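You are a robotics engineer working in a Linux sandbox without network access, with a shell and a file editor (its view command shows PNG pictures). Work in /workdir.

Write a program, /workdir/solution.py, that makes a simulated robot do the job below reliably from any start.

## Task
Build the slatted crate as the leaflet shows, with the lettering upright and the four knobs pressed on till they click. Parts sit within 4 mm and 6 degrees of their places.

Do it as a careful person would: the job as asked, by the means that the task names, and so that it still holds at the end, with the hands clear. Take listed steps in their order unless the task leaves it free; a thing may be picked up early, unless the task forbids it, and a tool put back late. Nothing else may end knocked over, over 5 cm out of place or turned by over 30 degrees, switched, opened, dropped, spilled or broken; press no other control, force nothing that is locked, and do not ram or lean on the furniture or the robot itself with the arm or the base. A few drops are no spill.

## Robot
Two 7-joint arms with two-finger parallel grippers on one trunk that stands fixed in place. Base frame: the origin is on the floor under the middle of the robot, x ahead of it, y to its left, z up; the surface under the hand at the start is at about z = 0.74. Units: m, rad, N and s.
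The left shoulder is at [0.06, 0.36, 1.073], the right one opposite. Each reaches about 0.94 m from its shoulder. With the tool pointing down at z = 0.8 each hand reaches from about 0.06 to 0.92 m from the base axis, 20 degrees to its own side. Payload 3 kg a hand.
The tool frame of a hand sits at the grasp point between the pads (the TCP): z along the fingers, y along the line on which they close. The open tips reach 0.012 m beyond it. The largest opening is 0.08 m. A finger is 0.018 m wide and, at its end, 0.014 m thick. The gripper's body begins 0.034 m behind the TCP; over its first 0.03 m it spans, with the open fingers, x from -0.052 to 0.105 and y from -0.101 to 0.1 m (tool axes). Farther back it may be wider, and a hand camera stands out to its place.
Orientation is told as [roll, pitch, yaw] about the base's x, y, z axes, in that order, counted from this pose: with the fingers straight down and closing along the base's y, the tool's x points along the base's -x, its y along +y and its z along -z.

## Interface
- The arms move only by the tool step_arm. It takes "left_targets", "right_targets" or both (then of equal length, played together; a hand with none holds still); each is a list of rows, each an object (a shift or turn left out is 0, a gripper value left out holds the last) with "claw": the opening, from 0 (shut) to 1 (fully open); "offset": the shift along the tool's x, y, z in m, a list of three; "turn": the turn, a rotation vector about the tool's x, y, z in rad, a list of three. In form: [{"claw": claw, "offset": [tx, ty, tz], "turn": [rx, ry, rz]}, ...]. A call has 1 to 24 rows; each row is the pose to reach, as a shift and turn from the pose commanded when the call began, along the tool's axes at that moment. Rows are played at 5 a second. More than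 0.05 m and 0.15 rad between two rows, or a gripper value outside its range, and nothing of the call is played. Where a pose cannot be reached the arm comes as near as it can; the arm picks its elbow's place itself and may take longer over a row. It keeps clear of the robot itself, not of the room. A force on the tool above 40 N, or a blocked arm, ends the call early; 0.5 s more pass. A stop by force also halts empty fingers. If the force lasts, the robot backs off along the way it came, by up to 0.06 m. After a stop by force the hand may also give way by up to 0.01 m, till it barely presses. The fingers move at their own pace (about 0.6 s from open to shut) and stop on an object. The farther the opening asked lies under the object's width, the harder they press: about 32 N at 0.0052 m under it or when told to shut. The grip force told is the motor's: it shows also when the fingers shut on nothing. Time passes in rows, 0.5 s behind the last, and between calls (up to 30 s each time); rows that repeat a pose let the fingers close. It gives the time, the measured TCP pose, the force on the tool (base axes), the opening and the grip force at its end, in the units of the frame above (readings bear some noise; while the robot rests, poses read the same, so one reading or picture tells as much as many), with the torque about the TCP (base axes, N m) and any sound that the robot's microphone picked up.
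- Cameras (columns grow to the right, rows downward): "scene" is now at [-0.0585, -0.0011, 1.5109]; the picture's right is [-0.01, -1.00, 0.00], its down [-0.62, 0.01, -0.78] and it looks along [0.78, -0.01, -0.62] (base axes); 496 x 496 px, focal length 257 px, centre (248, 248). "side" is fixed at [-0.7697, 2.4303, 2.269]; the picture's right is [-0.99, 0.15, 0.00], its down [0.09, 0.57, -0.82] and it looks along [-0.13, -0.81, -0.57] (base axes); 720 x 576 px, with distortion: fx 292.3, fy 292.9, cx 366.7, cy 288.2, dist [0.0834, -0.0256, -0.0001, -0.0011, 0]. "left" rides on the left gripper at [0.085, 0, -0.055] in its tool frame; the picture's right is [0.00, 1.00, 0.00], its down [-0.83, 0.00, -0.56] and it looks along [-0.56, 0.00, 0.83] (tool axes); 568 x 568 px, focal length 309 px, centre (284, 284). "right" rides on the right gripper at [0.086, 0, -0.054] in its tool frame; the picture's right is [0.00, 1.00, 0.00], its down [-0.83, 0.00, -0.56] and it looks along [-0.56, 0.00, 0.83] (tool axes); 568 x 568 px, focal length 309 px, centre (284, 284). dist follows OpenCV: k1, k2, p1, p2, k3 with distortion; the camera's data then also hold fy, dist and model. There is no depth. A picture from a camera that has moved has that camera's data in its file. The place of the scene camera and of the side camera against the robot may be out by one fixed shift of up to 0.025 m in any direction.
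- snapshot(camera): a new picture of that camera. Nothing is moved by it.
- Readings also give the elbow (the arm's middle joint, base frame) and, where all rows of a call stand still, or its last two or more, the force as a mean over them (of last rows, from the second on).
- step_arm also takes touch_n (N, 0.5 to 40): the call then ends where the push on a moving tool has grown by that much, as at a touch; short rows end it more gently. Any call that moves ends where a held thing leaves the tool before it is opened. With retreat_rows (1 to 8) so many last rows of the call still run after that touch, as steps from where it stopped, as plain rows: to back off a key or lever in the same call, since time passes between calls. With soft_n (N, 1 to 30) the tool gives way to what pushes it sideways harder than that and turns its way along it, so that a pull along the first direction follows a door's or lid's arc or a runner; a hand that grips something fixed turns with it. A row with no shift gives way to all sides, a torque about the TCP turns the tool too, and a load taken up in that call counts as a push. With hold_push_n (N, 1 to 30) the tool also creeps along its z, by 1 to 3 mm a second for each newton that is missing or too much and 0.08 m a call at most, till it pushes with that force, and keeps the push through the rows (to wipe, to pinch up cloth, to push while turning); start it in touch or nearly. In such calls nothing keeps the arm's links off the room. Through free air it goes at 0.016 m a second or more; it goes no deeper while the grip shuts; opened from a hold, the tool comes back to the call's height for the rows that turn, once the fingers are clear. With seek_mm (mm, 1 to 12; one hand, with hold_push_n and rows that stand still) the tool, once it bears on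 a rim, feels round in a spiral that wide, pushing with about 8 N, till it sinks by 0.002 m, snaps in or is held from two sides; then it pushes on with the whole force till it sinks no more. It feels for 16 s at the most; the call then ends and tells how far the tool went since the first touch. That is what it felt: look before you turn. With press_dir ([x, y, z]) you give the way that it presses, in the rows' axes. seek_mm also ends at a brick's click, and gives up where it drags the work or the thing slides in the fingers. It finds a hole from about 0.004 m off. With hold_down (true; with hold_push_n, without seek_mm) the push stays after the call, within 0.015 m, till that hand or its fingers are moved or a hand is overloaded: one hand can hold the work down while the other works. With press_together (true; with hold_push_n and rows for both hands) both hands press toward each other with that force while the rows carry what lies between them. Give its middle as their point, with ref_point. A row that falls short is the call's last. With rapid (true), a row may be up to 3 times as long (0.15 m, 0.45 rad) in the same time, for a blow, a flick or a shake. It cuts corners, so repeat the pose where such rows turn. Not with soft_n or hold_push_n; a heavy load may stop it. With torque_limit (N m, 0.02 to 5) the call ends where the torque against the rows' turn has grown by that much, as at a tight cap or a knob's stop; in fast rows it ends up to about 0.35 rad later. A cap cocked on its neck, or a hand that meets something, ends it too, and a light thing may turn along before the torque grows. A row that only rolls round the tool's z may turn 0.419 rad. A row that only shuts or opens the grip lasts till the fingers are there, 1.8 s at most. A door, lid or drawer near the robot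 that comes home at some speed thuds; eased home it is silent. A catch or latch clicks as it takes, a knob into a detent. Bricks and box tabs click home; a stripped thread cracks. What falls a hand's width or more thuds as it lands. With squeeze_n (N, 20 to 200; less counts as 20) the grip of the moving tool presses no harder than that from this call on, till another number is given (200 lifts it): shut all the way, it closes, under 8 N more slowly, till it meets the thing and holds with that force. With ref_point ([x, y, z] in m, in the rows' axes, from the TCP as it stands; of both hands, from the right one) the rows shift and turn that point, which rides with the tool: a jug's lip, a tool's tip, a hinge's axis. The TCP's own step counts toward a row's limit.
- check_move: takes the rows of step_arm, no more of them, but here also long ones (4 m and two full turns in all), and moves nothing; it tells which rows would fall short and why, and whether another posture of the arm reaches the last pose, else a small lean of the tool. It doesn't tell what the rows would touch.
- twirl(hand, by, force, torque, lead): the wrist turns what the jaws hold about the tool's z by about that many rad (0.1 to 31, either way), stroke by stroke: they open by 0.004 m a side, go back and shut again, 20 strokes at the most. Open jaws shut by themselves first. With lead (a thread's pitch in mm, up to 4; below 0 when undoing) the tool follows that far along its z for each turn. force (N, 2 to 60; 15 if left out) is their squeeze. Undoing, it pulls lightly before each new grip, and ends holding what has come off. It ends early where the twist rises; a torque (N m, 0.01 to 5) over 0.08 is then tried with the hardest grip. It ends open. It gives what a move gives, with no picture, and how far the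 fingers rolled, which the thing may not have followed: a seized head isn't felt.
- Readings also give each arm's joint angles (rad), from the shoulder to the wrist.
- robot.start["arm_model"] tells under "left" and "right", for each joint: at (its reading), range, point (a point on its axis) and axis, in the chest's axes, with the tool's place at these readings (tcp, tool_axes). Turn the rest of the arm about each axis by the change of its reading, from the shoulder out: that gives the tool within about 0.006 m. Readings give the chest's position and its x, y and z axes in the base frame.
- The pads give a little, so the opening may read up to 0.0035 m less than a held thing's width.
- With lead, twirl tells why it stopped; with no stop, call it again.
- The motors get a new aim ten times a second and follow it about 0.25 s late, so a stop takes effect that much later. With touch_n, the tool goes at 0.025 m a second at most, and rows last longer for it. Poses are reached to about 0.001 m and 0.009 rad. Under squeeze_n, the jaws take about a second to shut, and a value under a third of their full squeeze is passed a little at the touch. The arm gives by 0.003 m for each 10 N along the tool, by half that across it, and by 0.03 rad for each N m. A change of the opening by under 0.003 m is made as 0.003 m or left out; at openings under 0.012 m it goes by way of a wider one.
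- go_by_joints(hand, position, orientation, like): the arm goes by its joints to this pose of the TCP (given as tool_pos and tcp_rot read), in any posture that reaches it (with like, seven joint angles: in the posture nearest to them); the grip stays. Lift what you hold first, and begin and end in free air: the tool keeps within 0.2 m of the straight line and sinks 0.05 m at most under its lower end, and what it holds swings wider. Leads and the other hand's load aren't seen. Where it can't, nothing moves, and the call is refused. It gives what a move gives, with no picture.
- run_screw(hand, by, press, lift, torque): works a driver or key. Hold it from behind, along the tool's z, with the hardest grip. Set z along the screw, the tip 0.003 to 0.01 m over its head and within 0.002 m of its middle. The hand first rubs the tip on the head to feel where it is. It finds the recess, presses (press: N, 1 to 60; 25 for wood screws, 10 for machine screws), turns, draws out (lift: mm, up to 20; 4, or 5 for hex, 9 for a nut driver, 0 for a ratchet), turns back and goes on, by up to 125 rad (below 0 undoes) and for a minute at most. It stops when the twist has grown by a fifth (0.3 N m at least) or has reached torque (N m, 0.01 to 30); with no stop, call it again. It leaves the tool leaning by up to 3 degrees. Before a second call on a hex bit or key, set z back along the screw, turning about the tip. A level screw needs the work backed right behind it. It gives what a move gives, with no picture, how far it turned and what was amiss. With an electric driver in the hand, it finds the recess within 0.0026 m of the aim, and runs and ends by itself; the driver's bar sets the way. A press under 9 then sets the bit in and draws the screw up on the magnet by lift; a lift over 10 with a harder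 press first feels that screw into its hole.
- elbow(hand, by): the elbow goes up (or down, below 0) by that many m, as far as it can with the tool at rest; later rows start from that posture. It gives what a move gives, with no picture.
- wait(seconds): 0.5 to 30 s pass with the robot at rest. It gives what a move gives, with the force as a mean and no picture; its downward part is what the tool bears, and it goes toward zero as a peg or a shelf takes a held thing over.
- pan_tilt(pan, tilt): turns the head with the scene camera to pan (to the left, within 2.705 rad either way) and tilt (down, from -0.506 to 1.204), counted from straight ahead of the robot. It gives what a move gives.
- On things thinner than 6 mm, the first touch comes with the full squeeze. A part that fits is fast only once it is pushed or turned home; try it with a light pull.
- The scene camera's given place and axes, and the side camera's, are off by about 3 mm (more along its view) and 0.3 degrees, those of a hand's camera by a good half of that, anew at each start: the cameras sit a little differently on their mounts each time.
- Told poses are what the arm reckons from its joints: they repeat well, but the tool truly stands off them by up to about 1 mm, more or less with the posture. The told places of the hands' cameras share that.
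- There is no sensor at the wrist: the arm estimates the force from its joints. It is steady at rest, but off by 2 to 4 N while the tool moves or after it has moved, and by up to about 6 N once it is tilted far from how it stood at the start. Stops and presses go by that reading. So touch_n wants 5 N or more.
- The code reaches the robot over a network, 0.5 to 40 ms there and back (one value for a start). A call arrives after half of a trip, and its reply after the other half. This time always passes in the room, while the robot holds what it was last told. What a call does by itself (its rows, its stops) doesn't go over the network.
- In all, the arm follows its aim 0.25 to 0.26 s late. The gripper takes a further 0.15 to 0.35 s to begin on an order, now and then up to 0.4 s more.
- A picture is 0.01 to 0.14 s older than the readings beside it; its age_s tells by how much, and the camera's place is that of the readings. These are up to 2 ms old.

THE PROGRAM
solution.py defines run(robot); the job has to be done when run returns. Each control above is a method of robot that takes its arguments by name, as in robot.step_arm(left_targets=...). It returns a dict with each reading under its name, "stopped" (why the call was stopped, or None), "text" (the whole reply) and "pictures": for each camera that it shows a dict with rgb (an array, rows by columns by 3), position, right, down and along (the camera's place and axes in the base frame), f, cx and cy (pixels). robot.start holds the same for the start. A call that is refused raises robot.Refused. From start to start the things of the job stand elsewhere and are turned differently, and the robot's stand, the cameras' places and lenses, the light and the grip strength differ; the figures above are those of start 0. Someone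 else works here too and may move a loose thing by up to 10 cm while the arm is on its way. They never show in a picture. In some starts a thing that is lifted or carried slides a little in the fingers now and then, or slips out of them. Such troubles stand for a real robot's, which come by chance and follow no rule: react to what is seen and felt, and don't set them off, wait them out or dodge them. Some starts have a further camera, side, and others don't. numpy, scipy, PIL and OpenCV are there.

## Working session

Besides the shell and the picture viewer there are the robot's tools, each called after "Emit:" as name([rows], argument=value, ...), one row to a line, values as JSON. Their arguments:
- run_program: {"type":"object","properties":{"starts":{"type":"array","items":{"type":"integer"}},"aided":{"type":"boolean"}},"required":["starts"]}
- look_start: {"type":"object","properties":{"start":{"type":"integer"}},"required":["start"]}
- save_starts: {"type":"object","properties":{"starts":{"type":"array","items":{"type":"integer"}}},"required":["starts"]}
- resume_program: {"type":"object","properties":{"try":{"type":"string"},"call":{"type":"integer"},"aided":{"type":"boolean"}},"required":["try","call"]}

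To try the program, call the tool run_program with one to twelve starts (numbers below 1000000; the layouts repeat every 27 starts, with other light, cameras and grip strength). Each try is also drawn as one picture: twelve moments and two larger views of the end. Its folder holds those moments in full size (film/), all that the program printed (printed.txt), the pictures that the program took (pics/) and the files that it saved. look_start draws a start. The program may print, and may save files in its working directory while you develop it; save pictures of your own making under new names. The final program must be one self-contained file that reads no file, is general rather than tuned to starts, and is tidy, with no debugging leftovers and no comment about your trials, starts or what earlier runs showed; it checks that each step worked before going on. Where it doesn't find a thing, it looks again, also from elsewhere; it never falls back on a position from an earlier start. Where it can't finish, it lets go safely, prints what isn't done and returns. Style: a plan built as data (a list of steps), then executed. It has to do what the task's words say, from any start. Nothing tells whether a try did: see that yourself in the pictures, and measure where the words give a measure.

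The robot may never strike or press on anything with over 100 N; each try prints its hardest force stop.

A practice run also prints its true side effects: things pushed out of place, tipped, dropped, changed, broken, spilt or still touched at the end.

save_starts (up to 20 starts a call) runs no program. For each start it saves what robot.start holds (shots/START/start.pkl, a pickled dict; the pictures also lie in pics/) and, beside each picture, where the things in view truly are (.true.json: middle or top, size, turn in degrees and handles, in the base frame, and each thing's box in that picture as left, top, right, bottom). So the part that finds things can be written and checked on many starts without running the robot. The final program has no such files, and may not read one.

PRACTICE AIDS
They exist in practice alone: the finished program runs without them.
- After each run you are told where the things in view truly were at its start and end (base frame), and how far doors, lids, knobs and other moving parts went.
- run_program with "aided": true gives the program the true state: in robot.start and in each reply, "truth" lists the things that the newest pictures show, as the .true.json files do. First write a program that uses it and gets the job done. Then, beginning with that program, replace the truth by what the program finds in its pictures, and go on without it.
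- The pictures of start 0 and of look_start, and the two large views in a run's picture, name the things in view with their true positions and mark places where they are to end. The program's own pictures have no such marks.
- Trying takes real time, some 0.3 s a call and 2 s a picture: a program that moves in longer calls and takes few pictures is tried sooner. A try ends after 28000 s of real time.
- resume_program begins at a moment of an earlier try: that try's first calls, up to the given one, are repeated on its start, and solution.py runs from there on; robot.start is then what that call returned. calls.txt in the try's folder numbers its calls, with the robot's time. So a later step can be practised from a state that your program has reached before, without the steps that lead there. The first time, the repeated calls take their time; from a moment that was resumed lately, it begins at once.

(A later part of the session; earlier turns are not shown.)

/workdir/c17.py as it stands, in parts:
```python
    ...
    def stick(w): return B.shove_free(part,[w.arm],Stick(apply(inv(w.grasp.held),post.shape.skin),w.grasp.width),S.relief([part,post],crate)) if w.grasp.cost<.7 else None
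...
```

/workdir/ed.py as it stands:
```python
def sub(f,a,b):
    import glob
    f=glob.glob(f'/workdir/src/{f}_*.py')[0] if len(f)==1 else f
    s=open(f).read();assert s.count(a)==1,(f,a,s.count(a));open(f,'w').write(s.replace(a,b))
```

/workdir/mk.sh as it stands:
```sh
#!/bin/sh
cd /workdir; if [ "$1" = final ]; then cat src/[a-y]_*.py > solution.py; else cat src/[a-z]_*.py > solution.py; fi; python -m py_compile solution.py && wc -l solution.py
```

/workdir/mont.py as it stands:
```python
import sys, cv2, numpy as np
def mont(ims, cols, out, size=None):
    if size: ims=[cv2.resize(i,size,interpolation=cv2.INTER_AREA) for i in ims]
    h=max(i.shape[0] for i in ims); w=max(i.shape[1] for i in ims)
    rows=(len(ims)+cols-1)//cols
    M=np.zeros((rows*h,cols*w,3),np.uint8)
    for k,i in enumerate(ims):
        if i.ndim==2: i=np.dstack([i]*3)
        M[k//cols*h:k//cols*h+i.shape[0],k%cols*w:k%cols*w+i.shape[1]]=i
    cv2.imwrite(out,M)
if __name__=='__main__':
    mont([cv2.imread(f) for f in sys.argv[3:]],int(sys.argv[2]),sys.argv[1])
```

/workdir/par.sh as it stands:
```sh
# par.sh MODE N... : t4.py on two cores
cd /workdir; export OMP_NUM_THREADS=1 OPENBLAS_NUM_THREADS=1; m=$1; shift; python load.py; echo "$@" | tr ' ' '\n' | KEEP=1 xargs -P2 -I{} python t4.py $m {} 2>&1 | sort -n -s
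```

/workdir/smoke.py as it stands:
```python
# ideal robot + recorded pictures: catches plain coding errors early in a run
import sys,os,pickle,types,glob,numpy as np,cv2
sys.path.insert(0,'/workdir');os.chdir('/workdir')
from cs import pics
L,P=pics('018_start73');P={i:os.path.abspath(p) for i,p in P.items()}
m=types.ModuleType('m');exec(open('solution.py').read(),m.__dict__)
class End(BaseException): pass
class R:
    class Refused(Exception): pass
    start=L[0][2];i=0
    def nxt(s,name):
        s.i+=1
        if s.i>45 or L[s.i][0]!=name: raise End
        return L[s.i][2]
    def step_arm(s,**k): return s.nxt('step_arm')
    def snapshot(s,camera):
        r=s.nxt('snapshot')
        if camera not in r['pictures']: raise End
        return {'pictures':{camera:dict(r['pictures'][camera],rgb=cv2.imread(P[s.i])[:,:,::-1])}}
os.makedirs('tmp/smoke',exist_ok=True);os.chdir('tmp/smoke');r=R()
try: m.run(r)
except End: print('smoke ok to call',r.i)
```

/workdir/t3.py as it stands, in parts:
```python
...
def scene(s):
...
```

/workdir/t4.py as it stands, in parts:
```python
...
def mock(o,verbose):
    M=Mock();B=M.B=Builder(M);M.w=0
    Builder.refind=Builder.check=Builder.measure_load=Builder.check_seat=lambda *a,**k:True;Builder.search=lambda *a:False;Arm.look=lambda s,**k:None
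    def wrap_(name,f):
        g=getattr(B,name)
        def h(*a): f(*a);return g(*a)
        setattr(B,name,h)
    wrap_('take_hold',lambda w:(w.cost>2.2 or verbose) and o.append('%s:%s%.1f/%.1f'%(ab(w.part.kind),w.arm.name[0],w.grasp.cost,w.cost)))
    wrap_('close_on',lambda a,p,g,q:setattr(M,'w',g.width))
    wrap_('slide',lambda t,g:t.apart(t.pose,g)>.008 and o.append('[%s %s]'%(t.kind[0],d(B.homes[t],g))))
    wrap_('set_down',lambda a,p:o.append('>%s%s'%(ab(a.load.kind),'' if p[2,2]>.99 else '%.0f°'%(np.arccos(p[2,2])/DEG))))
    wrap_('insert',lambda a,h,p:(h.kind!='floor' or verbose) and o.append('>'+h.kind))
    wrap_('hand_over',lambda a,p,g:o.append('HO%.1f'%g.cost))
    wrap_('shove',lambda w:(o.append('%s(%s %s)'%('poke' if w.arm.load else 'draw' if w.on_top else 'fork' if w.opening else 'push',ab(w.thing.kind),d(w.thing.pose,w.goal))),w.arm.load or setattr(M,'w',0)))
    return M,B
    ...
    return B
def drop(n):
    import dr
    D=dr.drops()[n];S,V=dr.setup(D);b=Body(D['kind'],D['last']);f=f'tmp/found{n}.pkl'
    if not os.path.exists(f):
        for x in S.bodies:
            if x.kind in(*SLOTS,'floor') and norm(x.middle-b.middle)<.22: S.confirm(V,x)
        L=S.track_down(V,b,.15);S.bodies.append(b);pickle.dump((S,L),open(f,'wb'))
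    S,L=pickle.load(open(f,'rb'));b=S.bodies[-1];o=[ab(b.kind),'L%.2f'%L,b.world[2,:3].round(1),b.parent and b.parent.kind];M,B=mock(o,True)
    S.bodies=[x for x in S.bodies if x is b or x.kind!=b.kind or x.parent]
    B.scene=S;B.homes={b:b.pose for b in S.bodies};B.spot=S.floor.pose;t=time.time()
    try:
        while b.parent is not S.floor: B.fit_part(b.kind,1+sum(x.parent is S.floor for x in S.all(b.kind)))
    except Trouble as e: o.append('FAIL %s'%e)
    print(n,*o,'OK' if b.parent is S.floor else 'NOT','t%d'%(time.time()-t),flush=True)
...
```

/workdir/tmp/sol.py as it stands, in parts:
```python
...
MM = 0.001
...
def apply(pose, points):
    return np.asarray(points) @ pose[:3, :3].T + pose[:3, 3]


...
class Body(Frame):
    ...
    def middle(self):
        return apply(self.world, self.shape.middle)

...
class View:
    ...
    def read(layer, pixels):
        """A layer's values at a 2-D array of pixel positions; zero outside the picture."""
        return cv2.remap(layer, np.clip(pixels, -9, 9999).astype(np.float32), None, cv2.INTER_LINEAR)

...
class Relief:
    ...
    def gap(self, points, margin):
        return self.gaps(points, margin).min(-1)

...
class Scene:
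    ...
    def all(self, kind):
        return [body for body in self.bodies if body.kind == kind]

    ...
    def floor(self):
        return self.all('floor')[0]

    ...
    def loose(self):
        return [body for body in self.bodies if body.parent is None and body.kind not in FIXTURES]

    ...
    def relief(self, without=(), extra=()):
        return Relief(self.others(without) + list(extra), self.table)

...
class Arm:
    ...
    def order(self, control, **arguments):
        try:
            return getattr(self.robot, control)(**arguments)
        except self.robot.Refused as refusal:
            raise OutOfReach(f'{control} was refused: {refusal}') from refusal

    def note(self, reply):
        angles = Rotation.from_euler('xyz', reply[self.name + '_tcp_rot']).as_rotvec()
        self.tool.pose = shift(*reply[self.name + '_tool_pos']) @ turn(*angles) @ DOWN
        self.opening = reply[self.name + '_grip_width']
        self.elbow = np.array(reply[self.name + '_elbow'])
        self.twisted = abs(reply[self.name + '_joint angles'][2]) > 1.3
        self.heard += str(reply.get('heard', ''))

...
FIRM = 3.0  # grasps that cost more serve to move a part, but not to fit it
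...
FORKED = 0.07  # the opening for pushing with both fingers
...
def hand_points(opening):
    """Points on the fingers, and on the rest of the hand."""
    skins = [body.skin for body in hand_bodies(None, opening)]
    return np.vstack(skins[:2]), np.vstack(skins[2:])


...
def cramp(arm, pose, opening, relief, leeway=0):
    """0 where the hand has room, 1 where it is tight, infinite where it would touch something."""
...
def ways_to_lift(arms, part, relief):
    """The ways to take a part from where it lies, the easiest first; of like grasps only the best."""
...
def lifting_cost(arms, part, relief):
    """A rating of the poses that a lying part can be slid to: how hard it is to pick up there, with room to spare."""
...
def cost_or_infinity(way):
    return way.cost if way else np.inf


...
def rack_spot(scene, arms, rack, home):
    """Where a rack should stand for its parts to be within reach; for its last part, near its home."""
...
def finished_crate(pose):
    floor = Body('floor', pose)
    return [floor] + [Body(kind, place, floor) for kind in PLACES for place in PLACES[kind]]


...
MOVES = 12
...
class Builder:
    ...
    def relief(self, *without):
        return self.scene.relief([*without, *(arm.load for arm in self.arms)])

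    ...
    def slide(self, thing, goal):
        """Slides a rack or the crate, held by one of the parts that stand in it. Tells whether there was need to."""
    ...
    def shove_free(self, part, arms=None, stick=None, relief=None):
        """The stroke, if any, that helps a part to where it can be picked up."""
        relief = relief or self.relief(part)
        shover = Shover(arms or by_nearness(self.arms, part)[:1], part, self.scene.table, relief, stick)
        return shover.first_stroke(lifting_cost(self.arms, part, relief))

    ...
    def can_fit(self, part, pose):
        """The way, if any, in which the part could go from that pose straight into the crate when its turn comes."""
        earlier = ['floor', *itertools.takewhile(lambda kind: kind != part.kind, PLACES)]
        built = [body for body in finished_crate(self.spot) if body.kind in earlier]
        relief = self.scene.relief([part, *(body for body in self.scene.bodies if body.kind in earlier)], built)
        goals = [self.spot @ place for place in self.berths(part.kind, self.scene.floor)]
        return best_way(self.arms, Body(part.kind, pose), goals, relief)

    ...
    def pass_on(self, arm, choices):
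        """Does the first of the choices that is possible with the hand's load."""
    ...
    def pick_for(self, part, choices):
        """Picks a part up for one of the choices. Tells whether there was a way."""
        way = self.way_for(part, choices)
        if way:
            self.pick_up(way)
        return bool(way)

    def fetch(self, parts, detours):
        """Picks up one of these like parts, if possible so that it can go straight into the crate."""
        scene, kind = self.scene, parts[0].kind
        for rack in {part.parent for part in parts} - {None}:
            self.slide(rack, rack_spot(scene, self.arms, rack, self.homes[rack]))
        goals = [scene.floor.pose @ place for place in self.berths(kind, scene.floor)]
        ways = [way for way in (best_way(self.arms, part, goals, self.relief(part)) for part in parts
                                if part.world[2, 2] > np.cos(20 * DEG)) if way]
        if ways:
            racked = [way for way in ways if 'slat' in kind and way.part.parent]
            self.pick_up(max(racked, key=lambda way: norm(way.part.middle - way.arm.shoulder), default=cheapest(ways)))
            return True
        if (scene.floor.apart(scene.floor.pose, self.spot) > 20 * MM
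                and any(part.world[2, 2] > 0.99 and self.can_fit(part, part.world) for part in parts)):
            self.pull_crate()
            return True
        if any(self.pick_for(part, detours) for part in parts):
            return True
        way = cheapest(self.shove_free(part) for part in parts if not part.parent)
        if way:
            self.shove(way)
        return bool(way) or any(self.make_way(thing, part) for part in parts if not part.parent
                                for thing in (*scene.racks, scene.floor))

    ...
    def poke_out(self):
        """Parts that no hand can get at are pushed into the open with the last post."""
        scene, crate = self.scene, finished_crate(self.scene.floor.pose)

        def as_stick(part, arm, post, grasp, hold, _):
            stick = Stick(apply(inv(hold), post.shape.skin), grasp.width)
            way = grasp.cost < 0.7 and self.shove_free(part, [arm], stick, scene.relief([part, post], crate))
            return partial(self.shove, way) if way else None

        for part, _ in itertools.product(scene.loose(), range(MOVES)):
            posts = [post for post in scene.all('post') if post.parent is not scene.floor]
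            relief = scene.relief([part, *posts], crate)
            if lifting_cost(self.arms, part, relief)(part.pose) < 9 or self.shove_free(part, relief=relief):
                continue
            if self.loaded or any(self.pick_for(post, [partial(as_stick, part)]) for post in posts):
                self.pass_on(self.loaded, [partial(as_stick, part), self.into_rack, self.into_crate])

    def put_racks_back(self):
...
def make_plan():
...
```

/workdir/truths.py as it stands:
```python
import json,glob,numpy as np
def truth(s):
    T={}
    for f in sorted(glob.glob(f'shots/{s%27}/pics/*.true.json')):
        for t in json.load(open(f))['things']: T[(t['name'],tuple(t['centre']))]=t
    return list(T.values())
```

```bash
cd /workdir && python - <<'E'
from ed import sub
sub('d',"""            self.note(reply)
            miss =""","""            self.note(reply)
            if 'left the tool' in str(reply['stopped']):
                self.note(self.order('wait', seconds=1.0))
            miss =""")
sub('e',"""        for yaw, tilt, opening in itertools.product(range(0, 360, 30), (0, -30, -48, -66) if stick else (0, -15, -28, -42),
                                                    [stick.width] if stick else (0, FORKED)):
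""","""        tilts, openings = ((0, -30, -48, -66), [stick.width]) if stick else ((0, -15, -28, -42), (0, FORKED))
        for yaw, tilt, opening in itertools.product(range(0, 360, 30), tilts, openings):
""")
sub('e',"""            heapq.heappush(queue, (cost + cramp(arms[i], poses[j], grasp.opening, relief), True, i, j))
""","""            pinches_more = relief.gap(apply(poses[j], hand_points(grasp.width + 3 * MM)[0]), 0) < 0
            cost += cramp(arms[i], poses[j], grasp.opening, relief) + 4 * pinches_more
            heapq.heappush(queue, (cost, True, i, j))
""")
E
sh mk.sh && awk 'length>120{print FILENAME": "FNR}' src/[a-y]*.py; python smoke.py; time sh par.sh l $(seq 0 13)
```

```text
2464 solution.py
smoke ok to call 34
0 >k >k >b [f -100,-70,8°] [s -24,-24,-16°] | 283 t17
1 [f -40,-110,15°] poke(k -19,-15,0°) [s -40,20,0°] sgs:l1.1/3.7 | 260 t34
2 b:l7.3/8.0 >b >k >k [p -40,0,0°] [f -100,-140,-8°] poke(k 0,-64,0°) [s -60,-40,45°] [s -40,0,-8°] sgs:l0.2/3.4 k:r2.5/4.2 | 312 t33
3 >k [f -40,-80,0°] [s -60,0,45°] [s -40,0,24°] | 265 t15
4 [f -70,-40,15°] poke(k 21,-12,0°) >post rack [s -40,0,24°] sgs:l1.2/2.6 | 269 t16
5 [f -80,-10,7°] poke(k 12,-30,0°) >post rack [s -16,0,-8°] | 268 t19
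6 [p -40,0,15°] [f -10,-10,-30°] poke(k -48,28,0°) >post rack [s -40,0,15°] b:r7.3/10.0 >b | 286 t44
7 b:r3.8/3.8 >b >k [p -32,-24,8°] [f -90,-40,0°] poke(k 30,-11,0°) [s -40,0,24°] k:r1.6/3.4 | 284 t18
8 >k [f -70,-40,7°] [s -24,32,24°] | 258 t17
9 >k >k [f -70,-30,15°] poke(k 13,-71,0°) [s -16,24,-16°] b:r3.9/4.9 >b k:r2.5/4.2 | 296 t37
10 [p -60,-100,30°] [f -60,0,22°] [p -24,-32,16°] [s -20,80,45°] [s 0,40,24°] k:r1.6/3.1 push(k 0,-40,0°) k:r1.6/3.1 | 289 t18
11 [f -60,-60,30°] poke(k -12,-21,0°) [s -40,0,15°] | 255 t17
12 [p -40,20,-15°] [f -50,-20,7°] [s -40,0,24°] sgs:l1.2/2.2 fork(b -38,12,-12°) | 265 t37
13 >b [p -24,-32,16°] [f -70,-20,23°] poke(k 0,-112,0°) [s -40,0,24°] k:r2.5/4.4 | 281 t18
real	3m2.690s
user	5m45.872s
sys	0m1.976s
```

```bash
cd /workdir && time sh par.sh l $(seq 14 26)
```

```text
14 >k >k >k [f -100,-40,0°] [s -40,-20,45°] [s -40,0,24°] | 290 t17
15 >k [f -30,-90,-60°] poke(k -49,-28,0°) [s -40,0,24°] sgs:l1.2/3.2 b:r4.8/4.8 >b | 278 t26
16 [f -40,-20,7°] [s -40,20,15°] | 247 t14
17 [f -60,10,15°] [s -24,-8,0°] | 246 t14
18 [p -60,80,-45°] [f -60,-50,-8°] poke(k -37,-30,0°) [s -40,0,24°] sgs:l1.2/2.6 fork(b -55,-9,0°) FAIL put the racks back: the post rack cannot be pushed back | 273 t37
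19 >k [f -90,-130,0°] poke(k -31,-26,0°) [s -60,40,-15°] [s -32,24,-16°] draw(b 32,-73,0°) draw(b -51,-23,0°) draw(b -23,51,0°) fork(b -40,0,-24°) draw(b 0,-64,0°) | 322 t155
20 >k [p -24,0,0°] [f -80,-40,8°] poke(k 23,-8,0°) poke(k 14,-79,0°) poke(k -18,15,0°) [s -24,0,0°] b:r1.7/2.8 k:r2.5/3.5 | 300 t33
21 [f -30,-50,8°] [s -24,8,0°] | 249 t33
22 >b >k >k >k [f -50,-130,83°] [s -60,-40,60°] [s -40,0,24°] sgs:l1.3/2.4 sgs:l0.7/2.6 | 301 t18
23 b:r6.2/6.3 >b >k >k [f -60,-130,15°] [s -60,60,-30°] [s -32,24,-24°] | 291 t19
24 [p -16,8,-8°] [f -30,-50,8°] poke(k 24,-4,0°) [s -8,24,-8°] sgs:l1.2/2.9 draw(b -39,7,0°) draw(b -24,4,0°) fork(b -39,7,0°) fork(b -45,18,-12°) | 299 t96
25 [p -40,0,0°] [f -30,10,8°] [s -40,0,-8°] draw(b -39,-10,0°) fork(b -48,-2,-12°) | 271 t86
26 >b [f -90,-20,0°] [s -40,0,8°] | 257 t16
real	4m51.893s
user	9m30.438s
sys	0m2.056s
```

```bash
cd /workdir && cat load.py; cp -r src tmp/src029a; rm -rf tmp/srcnew; mv src tmp/srcnew; cp -r tmp/src028 src; time sh par.sh l 1 4 5 6 7 11 15 18 19 24 25 20; rm -rf src; mv tmp/srcnew src
```

```text
import glob,pickle,sys,types,time
src=''.join(open(f).read() for f in sorted(glob.glob('/workdir/src/[a-y]_*.py')))
import os; os.environ.get('KEEP') or open('/workdir/tmp/sol.py','w').write(src); sys.path.insert(0,'/workdir/tmp')
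from sol import *
import sol
from mont import mont
from truths import truth
np.set_printoptions(precision=2,suppress=True,linewidth=200)
def old_views(path):
    mounts={h:Frame(NOMINAL_MOUNT.copy()) for h in('left','right')}; V=[]
    for l in pickle.load(open(path+'/log.pkl','rb')):
        h=l['cam'];p=l['pic']
        if h not in mounts: continue
        C=np.eye(4);C[:3,:3]=Rotation.from_matrix(np.c_[p['right'],p['down'],p['along']]).as_matrix()
        T=C@inv(NOMINAL_MOUNT);T[:3,3]=l['state'][h+'_tool_pos']
        v=View(p,Frame(T),mounts[h],hand_bodies(Frame(T),l['state'][h+'_grip_width'])[:3]);v.h=h;V.append(v)
    return V,mounts
def draw(v,bodies,blockers=(),k=2,crop=False):
    im=cv2.resize(np.clip(v.image[:,:,::-1]*1.3,0,255).astype('u1'),None,fx=k,fy=k,interpolation=cv2.INTER_CUBIC); A=[]
    for b in bodies:
        i=v.visible_edges(b,list(dict.fromkeys([*bodies,*blockers])))
        if not len(i): continue
        P,m,_,w,c=match_edges(v,b,i,1)
        for q,mm,cc in zip(v.project(P)[0],m,c):
            A.append(q); cv2.circle(im,tuple(np.round(((q+.5)*k-.5)*16).astype(int)),12,(0,255,0) if abs(mm)<1 and cc>0.02 else (0,0,255),-1,cv2.LINE_AA,4)
    if crop and A:
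        A=np.array(A)*k;lo=np.maximum(A.min(0)-30,0).astype(int);hi=(A.max(0)+30).astype(int);im=im[lo[1]:hi[1],lo[0]:hi[0]]
    return np.ascontiguousarray(im[::-1,::-1])
1 [f -40,-110,15°] [s -40,20,0°] sgs:l1.1/3.7 | 252 t33
4 [f -70,-40,15°] [s -40,0,24°] sgs:l1.2/2.6 | 245 t14
5 [f -80,-10,7°] [s -16,0,-8°] | 249 t16
6 [p -40,0,15°] [f -10,-10,-30°] poke(k -48,28,0°) >post rack [s -40,0,15°] b:r7.3/10.0 >b | 286 t25
7 b:r3.8/3.8 >b >k [p -32,-24,8°] [f -90,-40,0°] [s -40,0,24°] k:r1.6/3.4 | 276 t15
11 [f -60,-60,30°] [s -40,0,15°] | 246 t13
15 >k [f -30,-90,-60°] [s -40,0,24°] sgs:l1.2/3.2 b:r4.8/4.8 >b k:r1.6/2.6 | 270 t21
18 [p -60,80,-45°] [f -60,-50,-8°] [p -32,24,-24°] [s -40,0,24°] sgs:l1.2/2.6 fork(b -47,-7,0°) | 276 t23
19 >k [f -90,-130,0°] [s -60,40,-15°] [s -32,24,-16°] draw(b 10,-22,0°) draw(b -29,-13,0°) draw(b 39,-88,0°) draw(b -59,-26,0°) draw(b -44,-19,0°) b:r2.2/4.4 k:r1.6/2.6 | 314 t110
20 >k [p -24,0,0°] [f -80,-40,8°] poke(k -28,16,0°) poke(k -46,12,0°) poke(k 6,-23,0°) [s -24,0,0°] b:r1.7/2.8 | 291 t22
24 [p -16,8,-8°] [f -30,-50,8°] [s -8,24,-8°] sgs:l1.2/2.9 draw(b -39,7,0°) draw(b -24,4,0°) fork(b -39,7,0°) fork(b -47,8,0°) | 290 t50
25 [p -40,0,0°] [f -30,10,8°] [s -40,0,-8°] draw(b -39,-10,0°) fork(b -56,-2,-12°) | 271 t39
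real	3m21.757s
user	6m26.681s
sys	0m2.218s
```

```bash
cd /workdir && python load.py; cat > c18.py <<'E'
import os,sys;os.environ['KEEP']='1'
sys.argv,A=sys.argv[:1],sys.argv[1:]
src=open('t4.py').read();exec(src[:src.index('def drop(n)')])
for s in map(int,A):
    o=[];M,B=mock(o,False);B.scene=S=scene(s);B.homes={b:b.pose for b in S.bodies}
    for st in make_plan()[1:6]: getattr(B,st.action.__name__)(*st.arguments)
    crate=finished_crate(S.floor.pose);posts=[p for p in S.all('post') if p.parent is not S.floor]
    racked=[b for b in S.bodies if b.parent in S.racks]
    for p in S.loose():
        out=[]
        for rel in (B.relief(p,*posts),S.relief([p,*posts],crate),S.relief([p,*racked],crate),S.relief([p,*racked,*(S.all('bar') if p.kind=='knob' else [])],[c for c in crate if c.kind not in ('knob',p.kind)])):
            w=next(ways_to_lift(B.arms,p,rel),None)
            out.append('%.1f/%.1f'%(lifting_cost(B.arms,p,rel)(p.pose),cost_or_infinity(w)))
        cf=cost_or_infinity(B.can_fit(p,p.pose))
        if any(float(x.split('/')[0])>4 for x in out): print(s,p.kind,p.middle[:2].round(3),out,'fit %.1f'%cf,flush=True)
E
python c18.py 1 4 5 7 11 15 2 9 & python c18.py 18 19 24 6 13 20 10 3; wait
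```

```text
1 knob [ 0.6 -0.1] ['0.2/0.2', 'inf/inf', 'inf/inf', 'inf/1.6'] fit 1.6
18 bar [ 0.9 -0.3] ['inf/inf', 'inf/inf', 'inf/inf', 'inf/inf'] fit inf
18 knob [ 0.7 -0.2] ['0.2/0.1', 'inf/inf', 'inf/inf', 'inf/inf'] fit inf
4 knob [ 0.6 -0.1] ['0.4/0.7', 'inf/1.6', 'inf/1.6', 'inf/1.6'] fit 1.6
19 bar [ 0.9 -0.2] ['inf/inf', 'inf/inf', 'inf/inf', 'inf/inf'] fit inf
19 knob [ 0.6 -0.2] ['0.2/0.2', 'inf/inf', 'inf/inf', 'inf/2.6'] fit 2.6
5 knob [ 0.5 -0.1] ['0.2/0.2', 'inf/1.9', 'inf/1.9', 'inf/1.9'] fit 1.9
24 bar [ 0.9 -0.4] ['inf/inf', 'inf/inf', 'inf/inf', 'inf/inf'] fit inf
24 knob [ 0.7 -0.2] ['0.6/0.6', 'inf/1.6', 'inf/1.6', 'inf/1.6'] fit 1.6
7 knob [ 0.6 -0.2] ['0.0/1.0', 'inf/1.7', 'inf/1.7', 'inf/1.7'] fit 1.7
7 knob [ 0.9 -0.3] ['5.3/3.4', '5.3/3.4', '5.3/3.4', '5.3/3.4'] fit 3.4
6 bar [ 0.9 -0.4] ['inf/10.0', 'inf/10.0', 'inf/10.0', 'inf/10.0'] fit inf
6 knob [ 0.9 -0.2] ['inf/inf', 'inf/inf', 'inf/inf', 'inf/inf'] fit inf
11 knob [ 0.5 -0.1] ['0.1/0.1', 'inf/0.9', 'inf/0.9', 'inf/0.9'] fit 0.9
13 knob [ 0.9 -0.2] ['inf/inf', 'inf/inf', 'inf/inf', 'inf/inf'] fit inf
15 bar [ 0.7 -0.3] ['inf/4.8', 'inf/4.8', 'inf/4.8', 'inf/4.8'] fit inf
15 knob [ 0.7 -0.1] ['0.1/0.0', 'inf/inf', 'inf/inf', 'inf/2.6'] fit 2.6
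20 bar [ 0.7 -0.3] ['inf/2.7', 'inf/2.7', 'inf/2.7', 'inf/2.7'] fit 2.8
20 knob [ 0.9 -0.2] ['inf/inf', 'inf/inf', 'inf/inf', 'inf/inf'] fit inf
2 knob [ 0.9 -0.2] ['inf/inf', 'inf/inf', 'inf/inf', 'inf/inf'] fit inf
10 knob [ 0.9 -0.3] ['6.1/3.8', '6.1/3.8', '6.1/3.8', '6.1/3.8'] fit 3.8
9 bar [ 0.7 -0.2] ['inf/4.9', 'inf/4.9', 'inf/4.9', 'inf/4.9'] fit inf
9 knob [ 0.9 -0.2] ['inf/inf', 'inf/inf', 'inf/inf', 'inf/inf'] fit inf
```

```bash
cd /workdir && python - <<'E'
from ed import sub
sub('f',"""        scene, kind = self.scene, parts[0].kind
        for rack in {part.parent for part in parts} - {None}:
            self.slide(rack, rack_spot(scene, self.arms, rack, self.homes[rack]))
""","""        scene, kind = self.scene, parts[0].kind
        self.arrange_racks(parts)
""")
sub('f',"""    def fetch(self, parts, detours):
""","""    def arrange_racks(self, parts):
        for rack in {part.parent for part in parts} & {*self.scene.racks}:
            self.slide(rack, rack_spot(self.scene, self.arms, rack, self.homes[rack]))

    def fetch(self, parts, detours):
""")
sub('f',"""        for part, _ in itertools.product(scene.loose(), range(MOVES)):
            posts = [post for post in scene.all('post') if post.parent is not scene.floor]
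            relief = scene.relief([part, *posts], crate)
            if lifting_cost(self.arms, part, relief)(part.pose) < 9 or self.shove_free(part, relief=relief):
                continue
            if self.loaded or any(self.pick_for(post, [partial(as_stick, part)]) for post in posts):
                self.pass_on(self.loaded, [partial(as_stick, part), self.into_rack, self.into_crate])
""","""        def spare_posts():
            return [post for post in scene.all('post') if post.parent is not scene.floor]

        def in_the_open(part):
            relief = scene.relief([part, *spare_posts()], crate)
            return (lifting_cost(self.arms, part, relief)(part.pose) < 9
                    or cost_or_infinity(self.can_fit(part, part.pose)) < FIRM or self.shove_free(part, relief=relief))

        self.arrange_racks(spare_posts())
        for part in scene.loose():
            poke = partial(as_stick, part)
            for _ in range(MOVES):
                if in_the_open(part) or not (self.loaded or any(self.pick_for(post, [poke]) for post in spare_posts())):
                    break
                self.pass_on(self.loaded, [poke, self.into_rack, self.into_crate])
""")
E
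sh mk.sh && awk 'length>120{print FILENAME": "FNR}' src/[a-y]*.py; python smoke.py; time sh par.sh l 1 2 4 5 6 7 9 11 13 15 18 19 24 25 20 12
```

```text
2475 solution.py
smoke ok to call 34
1 [f -40,-110,15°] [s -40,20,0°] sgs:l1.1/3.7 | 252 t34
2 b:l7.3/8.0 >b >k >k [p -40,0,0°] [f -100,-140,-8°] poke(k 0,-64,0°) [s -60,-40,45°] [s -40,0,-8°] sgs:l0.2/3.4 k:r2.5/4.2 | 312 t34
4 [f -70,-40,15°] [s -40,0,24°] sgs:l1.2/2.6 | 245 t13
5 [f -80,-10,7°] [s -16,0,-8°] | 249 t17
6 [p -40,0,15°] [f -10,-10,-30°] poke(k -48,28,0°) >post rack [s -40,0,15°] b:r7.3/10.0 >b | 286 t20
7 b:r3.8/3.8 >b >k [p -32,-24,8°] [f -90,-40,0°] [s -40,0,24°] k:r1.6/3.4 | 276 t15
9 >k >k [f -70,-30,15°] poke(k 13,-71,0°) [s -16,24,-16°] b:r3.9/4.9 >b k:r2.5/4.2 | 296 t29
11 [f -60,-60,30°] [s -40,0,15°] | 246 t13
12 [p -40,20,-15°] [f -50,-20,7°] [s -40,0,24°] sgs:l1.2/2.2 fork(b -38,12,-12°) | 265 t20
13 >b [p -24,-32,16°] [f -70,-20,23°] poke(k 0,-112,0°) [s -40,0,24°] k:r2.5/4.4 | 281 t17
15 >k [f -30,-90,-60°] [s -40,0,24°] sgs:l1.2/3.2 b:r4.8/4.8 >b k:r1.6/2.6 | 270 t18
18 [p -60,80,-45°] [f -60,-50,-8°] [p -32,24,-24°] [s -40,0,24°] sgs:l1.2/2.6 fork(b -47,-7,0°) | 276 t19
19 >k [f -90,-130,0°] [s -60,40,-15°] [s -32,24,-16°] draw(b 32,-73,0°) draw(b -51,-23,0°) draw(b -23,51,0°) fork(b -40,0,-24°) draw(b 0,-64,0°) k:r1.6/2.6 | 313 t66
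20 >k [p -24,0,0°] [f -80,-40,8°] poke(k 23,-8,0°) poke(k 14,-79,0°) poke(k -18,15,0°) [s -24,0,0°] b:r1.7/2.8 k:r2.5/3.5 | 300 t21
24 [p -16,8,-8°] [f -30,-50,8°] [s -8,24,-8°] sgs:l1.2/2.9 draw(b -39,7,0°) draw(b -24,4,0°) fork(b -39,7,0°) fork(b -45,18,-12°) | 290 t38
25 [p -40,0,0°] [f -30,10,8°] [s -40,0,-8°] draw(b -39,-10,0°) fork(b -48,-2,-12°) | 271 t26
real	3m30.166s
user	6m50.151s
sys	0m2.935s
```

Emit:
run_program(starts=[202,117,128,218,222,235,240,234])

```text
start 202: the program ran to its end; ended at 849 s after 416 calls; force stops 0; side effects: none; picture: runs/029_start202/film.png
truly, at the start (base frame, m): slatted crate floor middle [0.715, 0.019, 0.752], turned -92.0 degrees; corner post middle [0.79, -0.215, 0.81], turned -87.0 degrees; corner post middle [0.794, -0.281, 0.81], turned -87.0 degrees; corner post middle [0.797, -0.347, 0.81], turned -87.0 degrees; corner post middle [0.801, -0.413, 0.81], turned -87.0 degrees; long plain slat middle [0.581, 0.353, 0.766], turned -96.0 degrees; long plain slat middle [0.619, 0.35, 0.766], turned -96.0 degrees; long green slat middle [0.657, 0.346, 0.766], turned -96.0 degrees; long green slat middle [0.695, 0.342, 0.766], turned -96.0 degrees; short plain slat middle [0.815, 0.364, 0.766], turned -74.0 degrees; short plain slat middle [0.852, 0.375, 0.766], turned -74.0 degrees; short green slat middle [0.888, 0.386, 0.766], turned -74.0 degrees; short green slat middle [0.925, 0.397, 0.766], turned -74.0 degrees; carrying bar middle [0.536, 0.009, 0.746], turned -84.0 degrees; carrying bar middle [0.681, -0.239, 0.746], turned -109.0 degrees; post knob middle [0.581, -0.312, 0.75], turned -64.0 degrees
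truly, at the end (base frame, m): slatted crate floor middle [0.637, -0.01, 0.752], turned -77.0 degrees; corner post middle [0.59, -0.132, 0.81], turned -77.0 degrees; corner post middle [0.542, 0.079, 0.81], turned -77.0 degrees; corner post middle [0.732, -0.1, 0.81], turned -77.0 degrees; corner post middle [0.685, 0.111, 0.81], turned 13.0 degrees; long plain slat middle [0.709, 0.006, 0.786], turned -77.0 degrees; long plain slat middle [0.566, -0.026, 0.786], turned -77.0 degrees; long green slat middle [0.566, -0.026, 0.83], turned -77.0 degrees; long green slat middle [0.709, 0.006, 0.83], turned -78.0 degrees; short plain slat middle [0.661, -0.116, 0.786], turned -167.0 degrees; short plain slat middle [0.614, 0.095, 0.786], turned 13.0 degrees; short green slat middle [0.662, -0.116, 0.83], turned 13.0 degrees; short green slat middle [0.614, 0.095, 0.83], turned -167.0 degrees; carrying bar middle [0.614, 0.096, 0.859], turned 13.0 degrees; carrying bar middle [0.661, -0.115, 0.859], turned -167.0 degrees; post knob middle [0.732, -0.1, 0.876], turned -53.0 degrees
The crate is built.

start 117: the program ran to its end; ended at 961 s after 446 calls; force stops 0; side effects: none; picture: runs/029_start117/film.png
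truly, at the start (base frame, m): slatted crate floor middle [0.707, 0.026, 0.752], turned -88.0 degrees; corner post middle [0.787, -0.156, 0.81], turned -91.0 degrees; corner post middle [0.785, -0.222, 0.81], turned -91.0 degrees; corner post middle [0.784, -0.288, 0.81], turned -91.0 degrees; corner post middle [0.782, -0.354, 0.81], turned -91.0 degrees; long plain slat middle [0.571, 0.337, 0.766], turned -105.0 degrees; long plain slat middle [0.608, 0.327, 0.766], turned -105.0 degrees; long green slat middle [0.644, 0.318, 0.766], turned -105.0 degrees; long green slat middle [0.681, 0.308, 0.766], turned -105.0 degrees; short plain slat middle [0.802, 0.416, 0.766], turned -127.0 degrees; short plain slat middle [0.832, 0.393, 0.766], turned -127.0 degrees; short green slat middle [0.862, 0.37, 0.766], turned -127.0 degrees; short green slat middle [0.892, 0.347, 0.766], turned -127.0 degrees; carrying bar middle [0.623, -0.393, 0.746], turned -65.0 degrees; carrying bar middle [0.718, -0.227, 0.746], turned -92.0 degrees; post knob middle [0.566, 0.1, 0.75], turned 58.0 degrees
truly, at the end (base frame, m): slatted crate floor middle [0.641, -0.002, 0.752], turned -73.0 degrees; corner post middle [0.679, 0.123, 0.81], turned 17.0 degrees; corner post middle [0.604, -0.127, 0.81], turned -73.0 degrees; corner post middle [0.539, 0.08, 0.81], turned -72.0 degrees; corner post middle [0.743, -0.084, 0.81], turned -72.0 degrees; long plain slat middle [0.711, 0.02, 0.786], turned -73.0 degrees; long plain slat middle [0.571, -0.024, 0.786], turned -73.0 degrees; long green slat middle [0.571, -0.023, 0.83], turned -73.0 degrees; long green slat middle [0.711, 0.019, 0.83], turned -73.0 degrees; short plain slat middle [0.609, 0.101, 0.786], turned -163.0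 degrees; short plain slat middle [0.674, -0.105, 0.786], turned 18.0 degrees; short green slat middle [0.674, -0.106, 0.83], turned 17.0 degrees; short green slat middle [0.61, 0.101, 0.83], turned -163.0 degrees; carrying bar middle [0.674, -0.105, 0.859], turned -163.0 degrees; carrying bar middle [0.61, 0.102, 0.859], turned -163.0 degrees; post knob middle [0.743, -0.084, 0.876], turned -24.0 degrees
make room for the crate: the knob is not where it was
fit bar 2: the bar is not where it was
The crate is built.

start 128: the program ran to its end; ended at 902 s after 432 calls; force stops 0; side effects: none; picture: runs/029_start128/film.png
truly, at the start (base frame, m): slatted crate floor middle [0.713, 0.023, 0.752], turned -89.0 degrees; corner post middle [0.796, -0.166, 0.81], turned -90.0 degrees; corner post middle [0.796, -0.232, 0.81], turned -90.0 degrees; corner post middle [0.796, -0.298, 0.81], turned -90.0 degrees; corner post middle [0.796, -0.364, 0.81], turned -90.0 degrees; long plain slat middle [0.568, 0.37, 0.766], turned -83.0 degrees; long plain slat middle [0.606, 0.375, 0.766], turned -83.0 degrees; long green slat middle [0.643, 0.38, 0.766], turned -83.0 degrees; long green slat middle [0.681, 0.385, 0.766], turned -83.0 degrees; short plain slat middle [0.756, 0.343, 0.766], turned -76.0 degrees; short plain slat middle [0.793, 0.353, 0.766], turned -76.0 degrees; short green slat middle [0.829, 0.362, 0.766], turned -76.0 degrees; short green slat middle [0.866, 0.371, 0.766], turned -76.0 degrees; carrying bar middle [0.656, -0.444, 0.746], turned 166.0 degrees; carrying bar middle [0.708, -0.262, 0.746], turned 81.0 degrees; post knob middle [0.615, -0.251, 0.75], turned 135.0 degrees
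truly, at the end (base frame, m): slatted crate floor middle [0.624, -0.014, 0.752], turned -88.0 degrees; corner post middle [0.554, -0.124, 0.81], turned -88.0 degrees; corner post middle [0.7, -0.12, 0.81], turned -89.0 degrees; corner post middle [0.548, 0.092, 0.81], turned -89.0 degrees; corner post middle [0.693, 0.096, 0.81], turned 2.0 degrees; long plain slat middle [0.551, -0.016, 0.786], turned -88.0 degrees; long plain slat middle [0.697, -0.011, 0.786], turned -88.0 degrees; long green slat middle [0.552, -0.016, 0.83], turned -88.0 degrees; long green slat middle [0.697, -0.012, 0.83], turned -88.0 degrees; short plain slat middle [0.628, -0.122, 0.786], turned 2.0 degrees; short plain slat middle [0.621, 0.094, 0.786], turned 2.0 degrees; short green slat middle [0.628, -0.122, 0.83], turned 2.0 degrees; short green slat middle [0.621, 0.094, 0.83], turned 2.0 degrees; carrying bar middle [0.627, -0.122, 0.859], turned -178.0 degrees; carrying bar middle [0.62, 0.094, 0.859], turned 2.0 degrees; post knob middle [0.554, -0.124, 0.876], turned 167.0 degrees
fit long plain slat 1: the long plain slat slipped out of the fingers
The crate is built.

start 218: the program ran to its end; ended at 927 s after 445 calls; force stops 0; side effects: none; picture: runs/029_start218/film.png
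truly, at the start (base frame, m): slatted crate floor middle [0.716, 0.139, 0.752], turned -84.0 degrees; corner post middle [0.796, -0.116, 0.81], turned -90.0 degrees; corner post middle [0.796, -0.182, 0.81], turned -90.0 degrees; corner post middle [0.796, -0.248, 0.81], turned -90.0 degrees; corner post middle [0.796, -0.314, 0.81], turned -90.0 degrees; long plain slat middle [0.586, 0.419, 0.766], turned -85.0 degrees; long plain slat middle [0.623, 0.423, 0.766], turned -85.0 degrees; long green slat middle [0.661, 0.426, 0.766], turned -85.0 degrees; long green slat middle [0.699, 0.429, 0.766], turned -85.0 degrees; short plain slat middle [0.824, 0.449, 0.766], turned -102.0 degrees; short plain slat middle [0.861, 0.44, 0.766], turned -102.0 degrees; short green slat middle [0.898, 0.432, 0.766], turned -102.0 degrees; short green slat middle [0.935, 0.424, 0.766], turned -102.0 degrees; carrying bar middle [0.579, -0.266, 0.746], turned 46.0 degrees; carrying bar middle [0.714, -0.148, 0.746], turned -102.0 degrees; post knob middle [0.561, 0.05, 0.75], turned -112.0 degrees
truly, at the end (base frame, m): slatted crate floor middle [0.653, 0.043, 0.752], turned -68.0 degrees; corner post middle [0.626, -0.085, 0.81], turned -68.0 degrees; corner post middle [0.545, 0.116, 0.81], turned -68.0 degrees; corner post middle [0.761, -0.03, 0.81], turned -68.0 degrees; corner post middle [0.681, 0.171, 0.81], turned -68.0 degrees; long plain slat middle [0.586, 0.016, 0.786], turned -68.0 degrees; long plain slat middle [0.721, 0.071, 0.786], turned -68.0 degrees; long green slat middle [0.585, 0.016, 0.83], turned -68.0 degrees; long green slat middle [0.72, 0.071, 0.83], turned -68.0 degrees; short plain slat middle [0.613, 0.143, 0.786], turned 22.0 degrees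; short plain slat middle [0.694, -0.057, 0.786], turned -158.0 degrees; short green slat middle [0.694, -0.057, 0.83], turned -158.0 degrees; short green slat middle [0.613, 0.143, 0.83], turned -158.0 degrees; carrying bar middle [0.693, -0.057, 0.859], turned 22.0 degrees; carrying bar middle [0.613, 0.143, 0.859], turned 22.0 degrees; post knob middle [0.681, 0.171, 0.876], turned -149.0 degrees
The crate is built.

start 222: the program ran to its end; ended at 838 s after 393 calls; force stops 0; side effects: none; picture: runs/029_start222/film.png
truly, at the start (base frame, m): slatted crate floor middle [0.661, 0.058, 0.752], turned -40.0 degrees; corner post middle [0.783, -0.14, 0.81], turned -109.0 degrees; corner post middle [0.762, -0.203, 0.81], turned -109.0 degrees; corner post middle [0.74, -0.266, 0.81], turned -109.0 degrees; corner post middle [0.719, -0.328, 0.81], turned -109.0 degrees; long plain slat middle [0.565, 0.376, 0.766], turned -76.0 degrees; long plain slat middle [0.602, 0.385, 0.766], turned -76.0 degrees; long green slat middle [0.638, 0.394, 0.766], turned -76.0 degrees; long green slat middle [0.675, 0.403, 0.766], turned -76.0 degrees; short plain slat middle [0.781, 0.378, 0.766], turned -77.0 degrees; short plain slat middle [0.818, 0.387, 0.766], turned -77.0 degrees; short green slat middle [0.855, 0.395, 0.766], turned -77.0 degrees; short green slat middle [0.892, 0.403, 0.766], turned -77.0 degrees; carrying bar middle [0.901, -0.385, 0.746], turned -68.0 degrees; carrying bar middle [0.633, -0.404, 0.746], turned 81.0 degrees; post knob middle [0.643, -0.275, 0.75], turned -82.0 degrees
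truly, at the end (base frame, m): slatted crate floor middle [0.636, 0.019, 0.752], turned -60.0 degrees; corner post middle [0.627, -0.111, 0.81], turned -152.0 degrees; corner post middle [0.753, -0.038, 0.81], turned -151.0 degrees; corner post middle [0.519, 0.077, 0.81], turned -60.0 degrees; corner post middle [0.645, 0.15, 0.81], turned -60.0 degrees; long plain slat middle [0.573, -0.017, 0.786], turned -60.0 degrees; long plain slat middle [0.7, 0.056, 0.786], turned 120.0 degrees; long green slat middle [0.573, -0.016, 0.83], turned -60.0 degrees; long green slat middle [0.699, 0.057, 0.83], turned -60.0 degrees; short plain slat middle [0.583, 0.113, 0.786], turned -150.0 degrees; short plain slat middle [0.69, -0.075, 0.786], turned -151.0 degrees; short green slat middle [0.84, 0.408, 0.766], turned -61.0 degrees; short green slat middle [0.865, 0.413, 0.765], turned -60.0 degrees; carrying bar middle [0.901, -0.385, 0.746], turned -68.0 degrees; carrying bar middle [0.633, -0.404, 0.746], turned 81.0 degrees; post knob middle [0.643, -0.275, 0.75], turned -82.0 degrees
fit short green slat 1: the short green slat slipped out of the fingers
fit short green slat 1: the short green slat did not go where it was pushed
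fit short green slat 1: the fingers did not close on the short green slat
fit short green slat 1: the fingers met something on their way to the short green slat
fit short green slat 1: the fingers met something on their way to the short green slat
fit short green slat 1: the fingers met something on their way to the short green slat
fit short green slat 1: the fingers met something on their way to the short green slat
fit short green slat 1: the fingers met something on their way to the short green slat
fit short green slat 1: the fingers met something on their way to the short green slat
Not done: fit short green slat 1, fit short green slat 2, fit bar 1, fit bar 2, fit knob 1, fit knob 2, fit knob 3, fit knob 4, put the racks back

start 235: the program ran to its end; ended at 1191 s after 520 calls; force stops 0; side effects: none; picture: runs/029_start235/film.png
truly, at the start (base frame, m): slatted crate floor middle [0.711, 0.117, 0.752], turned -86.0 degrees; corner post middle [0.795, -0.102, 0.81], turned -91.0 degrees; corner post middle [0.794, -0.168, 0.81], turned -91.0 degrees; corner post middle [0.793, -0.234, 0.81], turned -91.0 degrees; corner post middle [0.792, -0.3, 0.81], turned -91.0 degrees; long plain slat middle [0.579, 0.381, 0.766], turned -85.0 degrees; long plain slat middle [0.617, 0.384, 0.766], turned -85.0 degrees; long green slat middle [0.655, 0.388, 0.766], turned -85.0 degrees; long green slat middle [0.693, 0.391, 0.766], turned -85.0 degrees; short plain slat middle [0.81, 0.435, 0.766], turned -102.0 degrees; short plain slat middle [0.848, 0.428, 0.766], turned -102.0 degrees; short green slat middle [0.885, 0.42, 0.766], turned -102.0 degrees; short green slat middle [0.922, 0.412, 0.766], turned -102.0 degrees; carrying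 bar middle [0.617, -0.323, 0.746], turned 86.0 degrees; carrying bar middle [0.892, -0.23, 0.746], turned -66.0 degrees; post knob middle [0.618, -0.172, 0.75], turned 147.0 degrees
truly, at the end (base frame, m): slatted crate floor middle [0.588, -0.007, 0.752], turned -72.0 degrees; corner post middle [0.625, 0.118, 0.81], turned -72.0 degrees; corner post middle [0.551, -0.132, 0.81], turned -72.0 degrees; corner post middle [0.486, 0.074, 0.81], turned -72.0 degrees; corner post middle [0.69, -0.088, 0.81], turned -162.0 degrees; long plain slat middle [0.519, -0.03, 0.786], turned -73.0 degrees; long plain slat middle [0.658, 0.015, 0.786], turned -72.0 degrees; long green slat middle [0.519, -0.029, 0.83], turned -72.0 degrees; long green slat middle [0.657, 0.015, 0.83], turned -73.0 degrees; short plain slat middle [0.556, 0.096, 0.786], turned -163.0 degrees; short plain slat middle [0.621, -0.11, 0.786], turned 18.0 degrees; short green slat middle [0.556, 0.096, 0.83], turned 18.0 degrees; short green slat middle [0.621, -0.11, 0.83], turned 18.0 degrees; carrying bar middle [0.621, -0.11, 0.859], turned 18.0 degrees; carrying bar middle [0.555, 0.095, 0.859], turned -163.0 degrees; post knob middle [0.486, 0.074, 0.876], turned 135.0 degrees
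fit post 4: the post slipped out of the fingers
fit post 4: the floor is not where it was
fit long plain slat 2: the long plain slat slipped out of the fingers
fit bar 2: the bar is not where it was
fit bar 2: the bar did not go where it was pushed
The crate is built.

start 240: the program ran to its end; ended at 953 s after 468 calls; force stops 0; side effects: none; picture: runs/029_start240/film.png
truly, at the start (base frame, m): slatted crate floor middle [0.664, 0.049, 0.752], turned 94.0 degrees; corner post middle [0.796, -0.166, 0.81], turned -90.0 degrees; corner post middle [0.796, -0.232, 0.81], turned -90.0 degrees; corner post middle [0.796, -0.298, 0.81], turned -90.0 degrees; corner post middle [0.796, -0.364, 0.81], turned -90.0 degrees; long plain slat middle [0.579, 0.391, 0.766], turned -83.0 degrees; long plain slat middle [0.616, 0.396, 0.766], turned -83.0 degrees; long green slat middle [0.654, 0.401, 0.766], turned -83.0 degrees; long green slat middle [0.692, 0.405, 0.766], turned -83.0 degrees; short plain slat middle [0.756, 0.402, 0.766], turned -97.0 degrees; short plain slat middle [0.794, 0.397, 0.766], turned -97.0 degrees; short green slat middle [0.832, 0.392, 0.766], turned -97.0 degrees; short green slat middle [0.869, 0.387, 0.766], turned -97.0 degrees; carrying bar middle [0.623, -0.249, 0.746], turned -84.0 degrees; carrying bar middle [0.938, -0.446, 0.746], turned 80.0 degrees; post knob middle [0.861, -0.214, 0.75], turned -27.0 degrees
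truly, at the end (base frame, m): slatted crate floor middle [0.637, 0.002, 0.752], turned 100.0 degrees; corner post middle [0.69, 0.121, 0.81], turned -81.0 degrees; corner post middle [0.728, -0.092, 0.81], turned -80.0 degrees; corner post middle [0.546, 0.095, 0.81], turned -80.0 degrees; corner post middle [0.584, -0.117, 0.81], turned -80.0 degrees; long plain slat middle [0.565, -0.011, 0.786], turned -80.0 degrees; long plain slat middle [0.71, 0.014, 0.786], turned 100.0 degrees; long green slat middle [0.565, -0.012, 0.83], turned -80.0 degrees; long green slat middle [0.709, 0.014, 0.83], turned -80.0 degrees; short plain slat middle [0.657, -0.105, 0.786], turned -170.0 degrees; short plain slat middle [0.618, 0.108, 0.786], turned 10.0 degrees; short green slat middle [0.656, -0.105, 0.83], turned -170.0 degrees; short green slat middle [0.619, 0.109, 0.83], turned -170.0 degrees; carrying bar middle [0.655, -0.105, 0.859], turned -170.0 degrees; carrying bar middle [0.619, 0.108, 0.859], turned 10.0 degrees; post knob middle [0.584, -0.117, 0.876], turned 169.0 degrees
fit short green slat 1: the short green slat slipped out of the fingers
The crate is built.

start 234: the program ran to its end; ended at 862 s after 422 calls; force stops 0; side effects: none; picture: runs/029_start234/film.png
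truly, at the start (base frame, m): slatted crate floor middle [0.671, 0.042, 0.752], turned 97.0 degrees; corner post middle [0.783, -0.159, 0.81], turned -87.0 degrees; corner post middle [0.787, -0.225, 0.81], turned -87.0 degrees; corner post middle [0.79, -0.291, 0.81], turned -87.0 degrees; corner post middle [0.794, -0.357, 0.81], turned -87.0 degrees; long plain slat middle [0.586, 0.376, 0.766], turned -89.0 degrees; long plain slat middle [0.624, 0.376, 0.766], turned -89.0 degrees; long green slat middle [0.662, 0.377, 0.766], turned -89.0 degrees; long green slat middle [0.7, 0.377, 0.766], turned -89.0 degrees; short plain slat middle [0.8, 0.364, 0.766], turned -90.0 degrees; short plain slat middle [0.838, 0.364, 0.766], turned -90.0 degrees; short green slat middle [0.876, 0.364, 0.766], turned -90.0 degrees; short green slat middle [0.914, 0.364, 0.766], turned -90.0 degrees; carrying bar middle [0.662, -0.417, 0.746], turned 88.0 degrees; carrying bar middle [0.875, -0.286, 0.746], turned -81.0 degrees; post knob middle [0.566, -0.256, 0.75], turned 61.0 degrees
truly, at the end (base frame, m): slatted crate floor middle [0.61, -0.004, 0.752], turned 91.0 degrees; corner post middle [0.682, 0.105, 0.81], turned -90.0 degrees; corner post middle [0.684, -0.112, 0.81], turned -180.0 degrees; corner post middle [0.536, 0.103, 0.81], turned -90.0 degrees; corner post middle [0.538, -0.113, 0.81], turned -90.0 degrees; long plain slat middle [0.537, -0.005, 0.786], turned -89.0 degrees; long plain slat middle [0.684, -0.004, 0.786], turned -89.0 degrees; long green slat middle [0.538, -0.005, 0.83], turned -89.0 degrees; long green slat middle [0.684, -0.003, 0.83], turned -90.0 degrees; short plain slat middle [0.612, -0.113, 0.786], turned 0.0 degrees;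 short plain slat middle [0.61, 0.104, 0.786], turned 1.0 degrees; short green slat middle [0.61, 0.104, 0.83], turned 1.0 degrees; short green slat middle [0.612, -0.112, 0.83], turned 0.0 degrees; carrying bar middle [0.611, -0.112, 0.859], turned 0.0 degrees; carrying bar middle [0.609, 0.104, 0.859], turned -180.0 degrees; post knob middle [0.538, -0.113, 0.876], turned 63.0 degrees
fit post 4: the post slipped out of the fingers
The crate is built.
```

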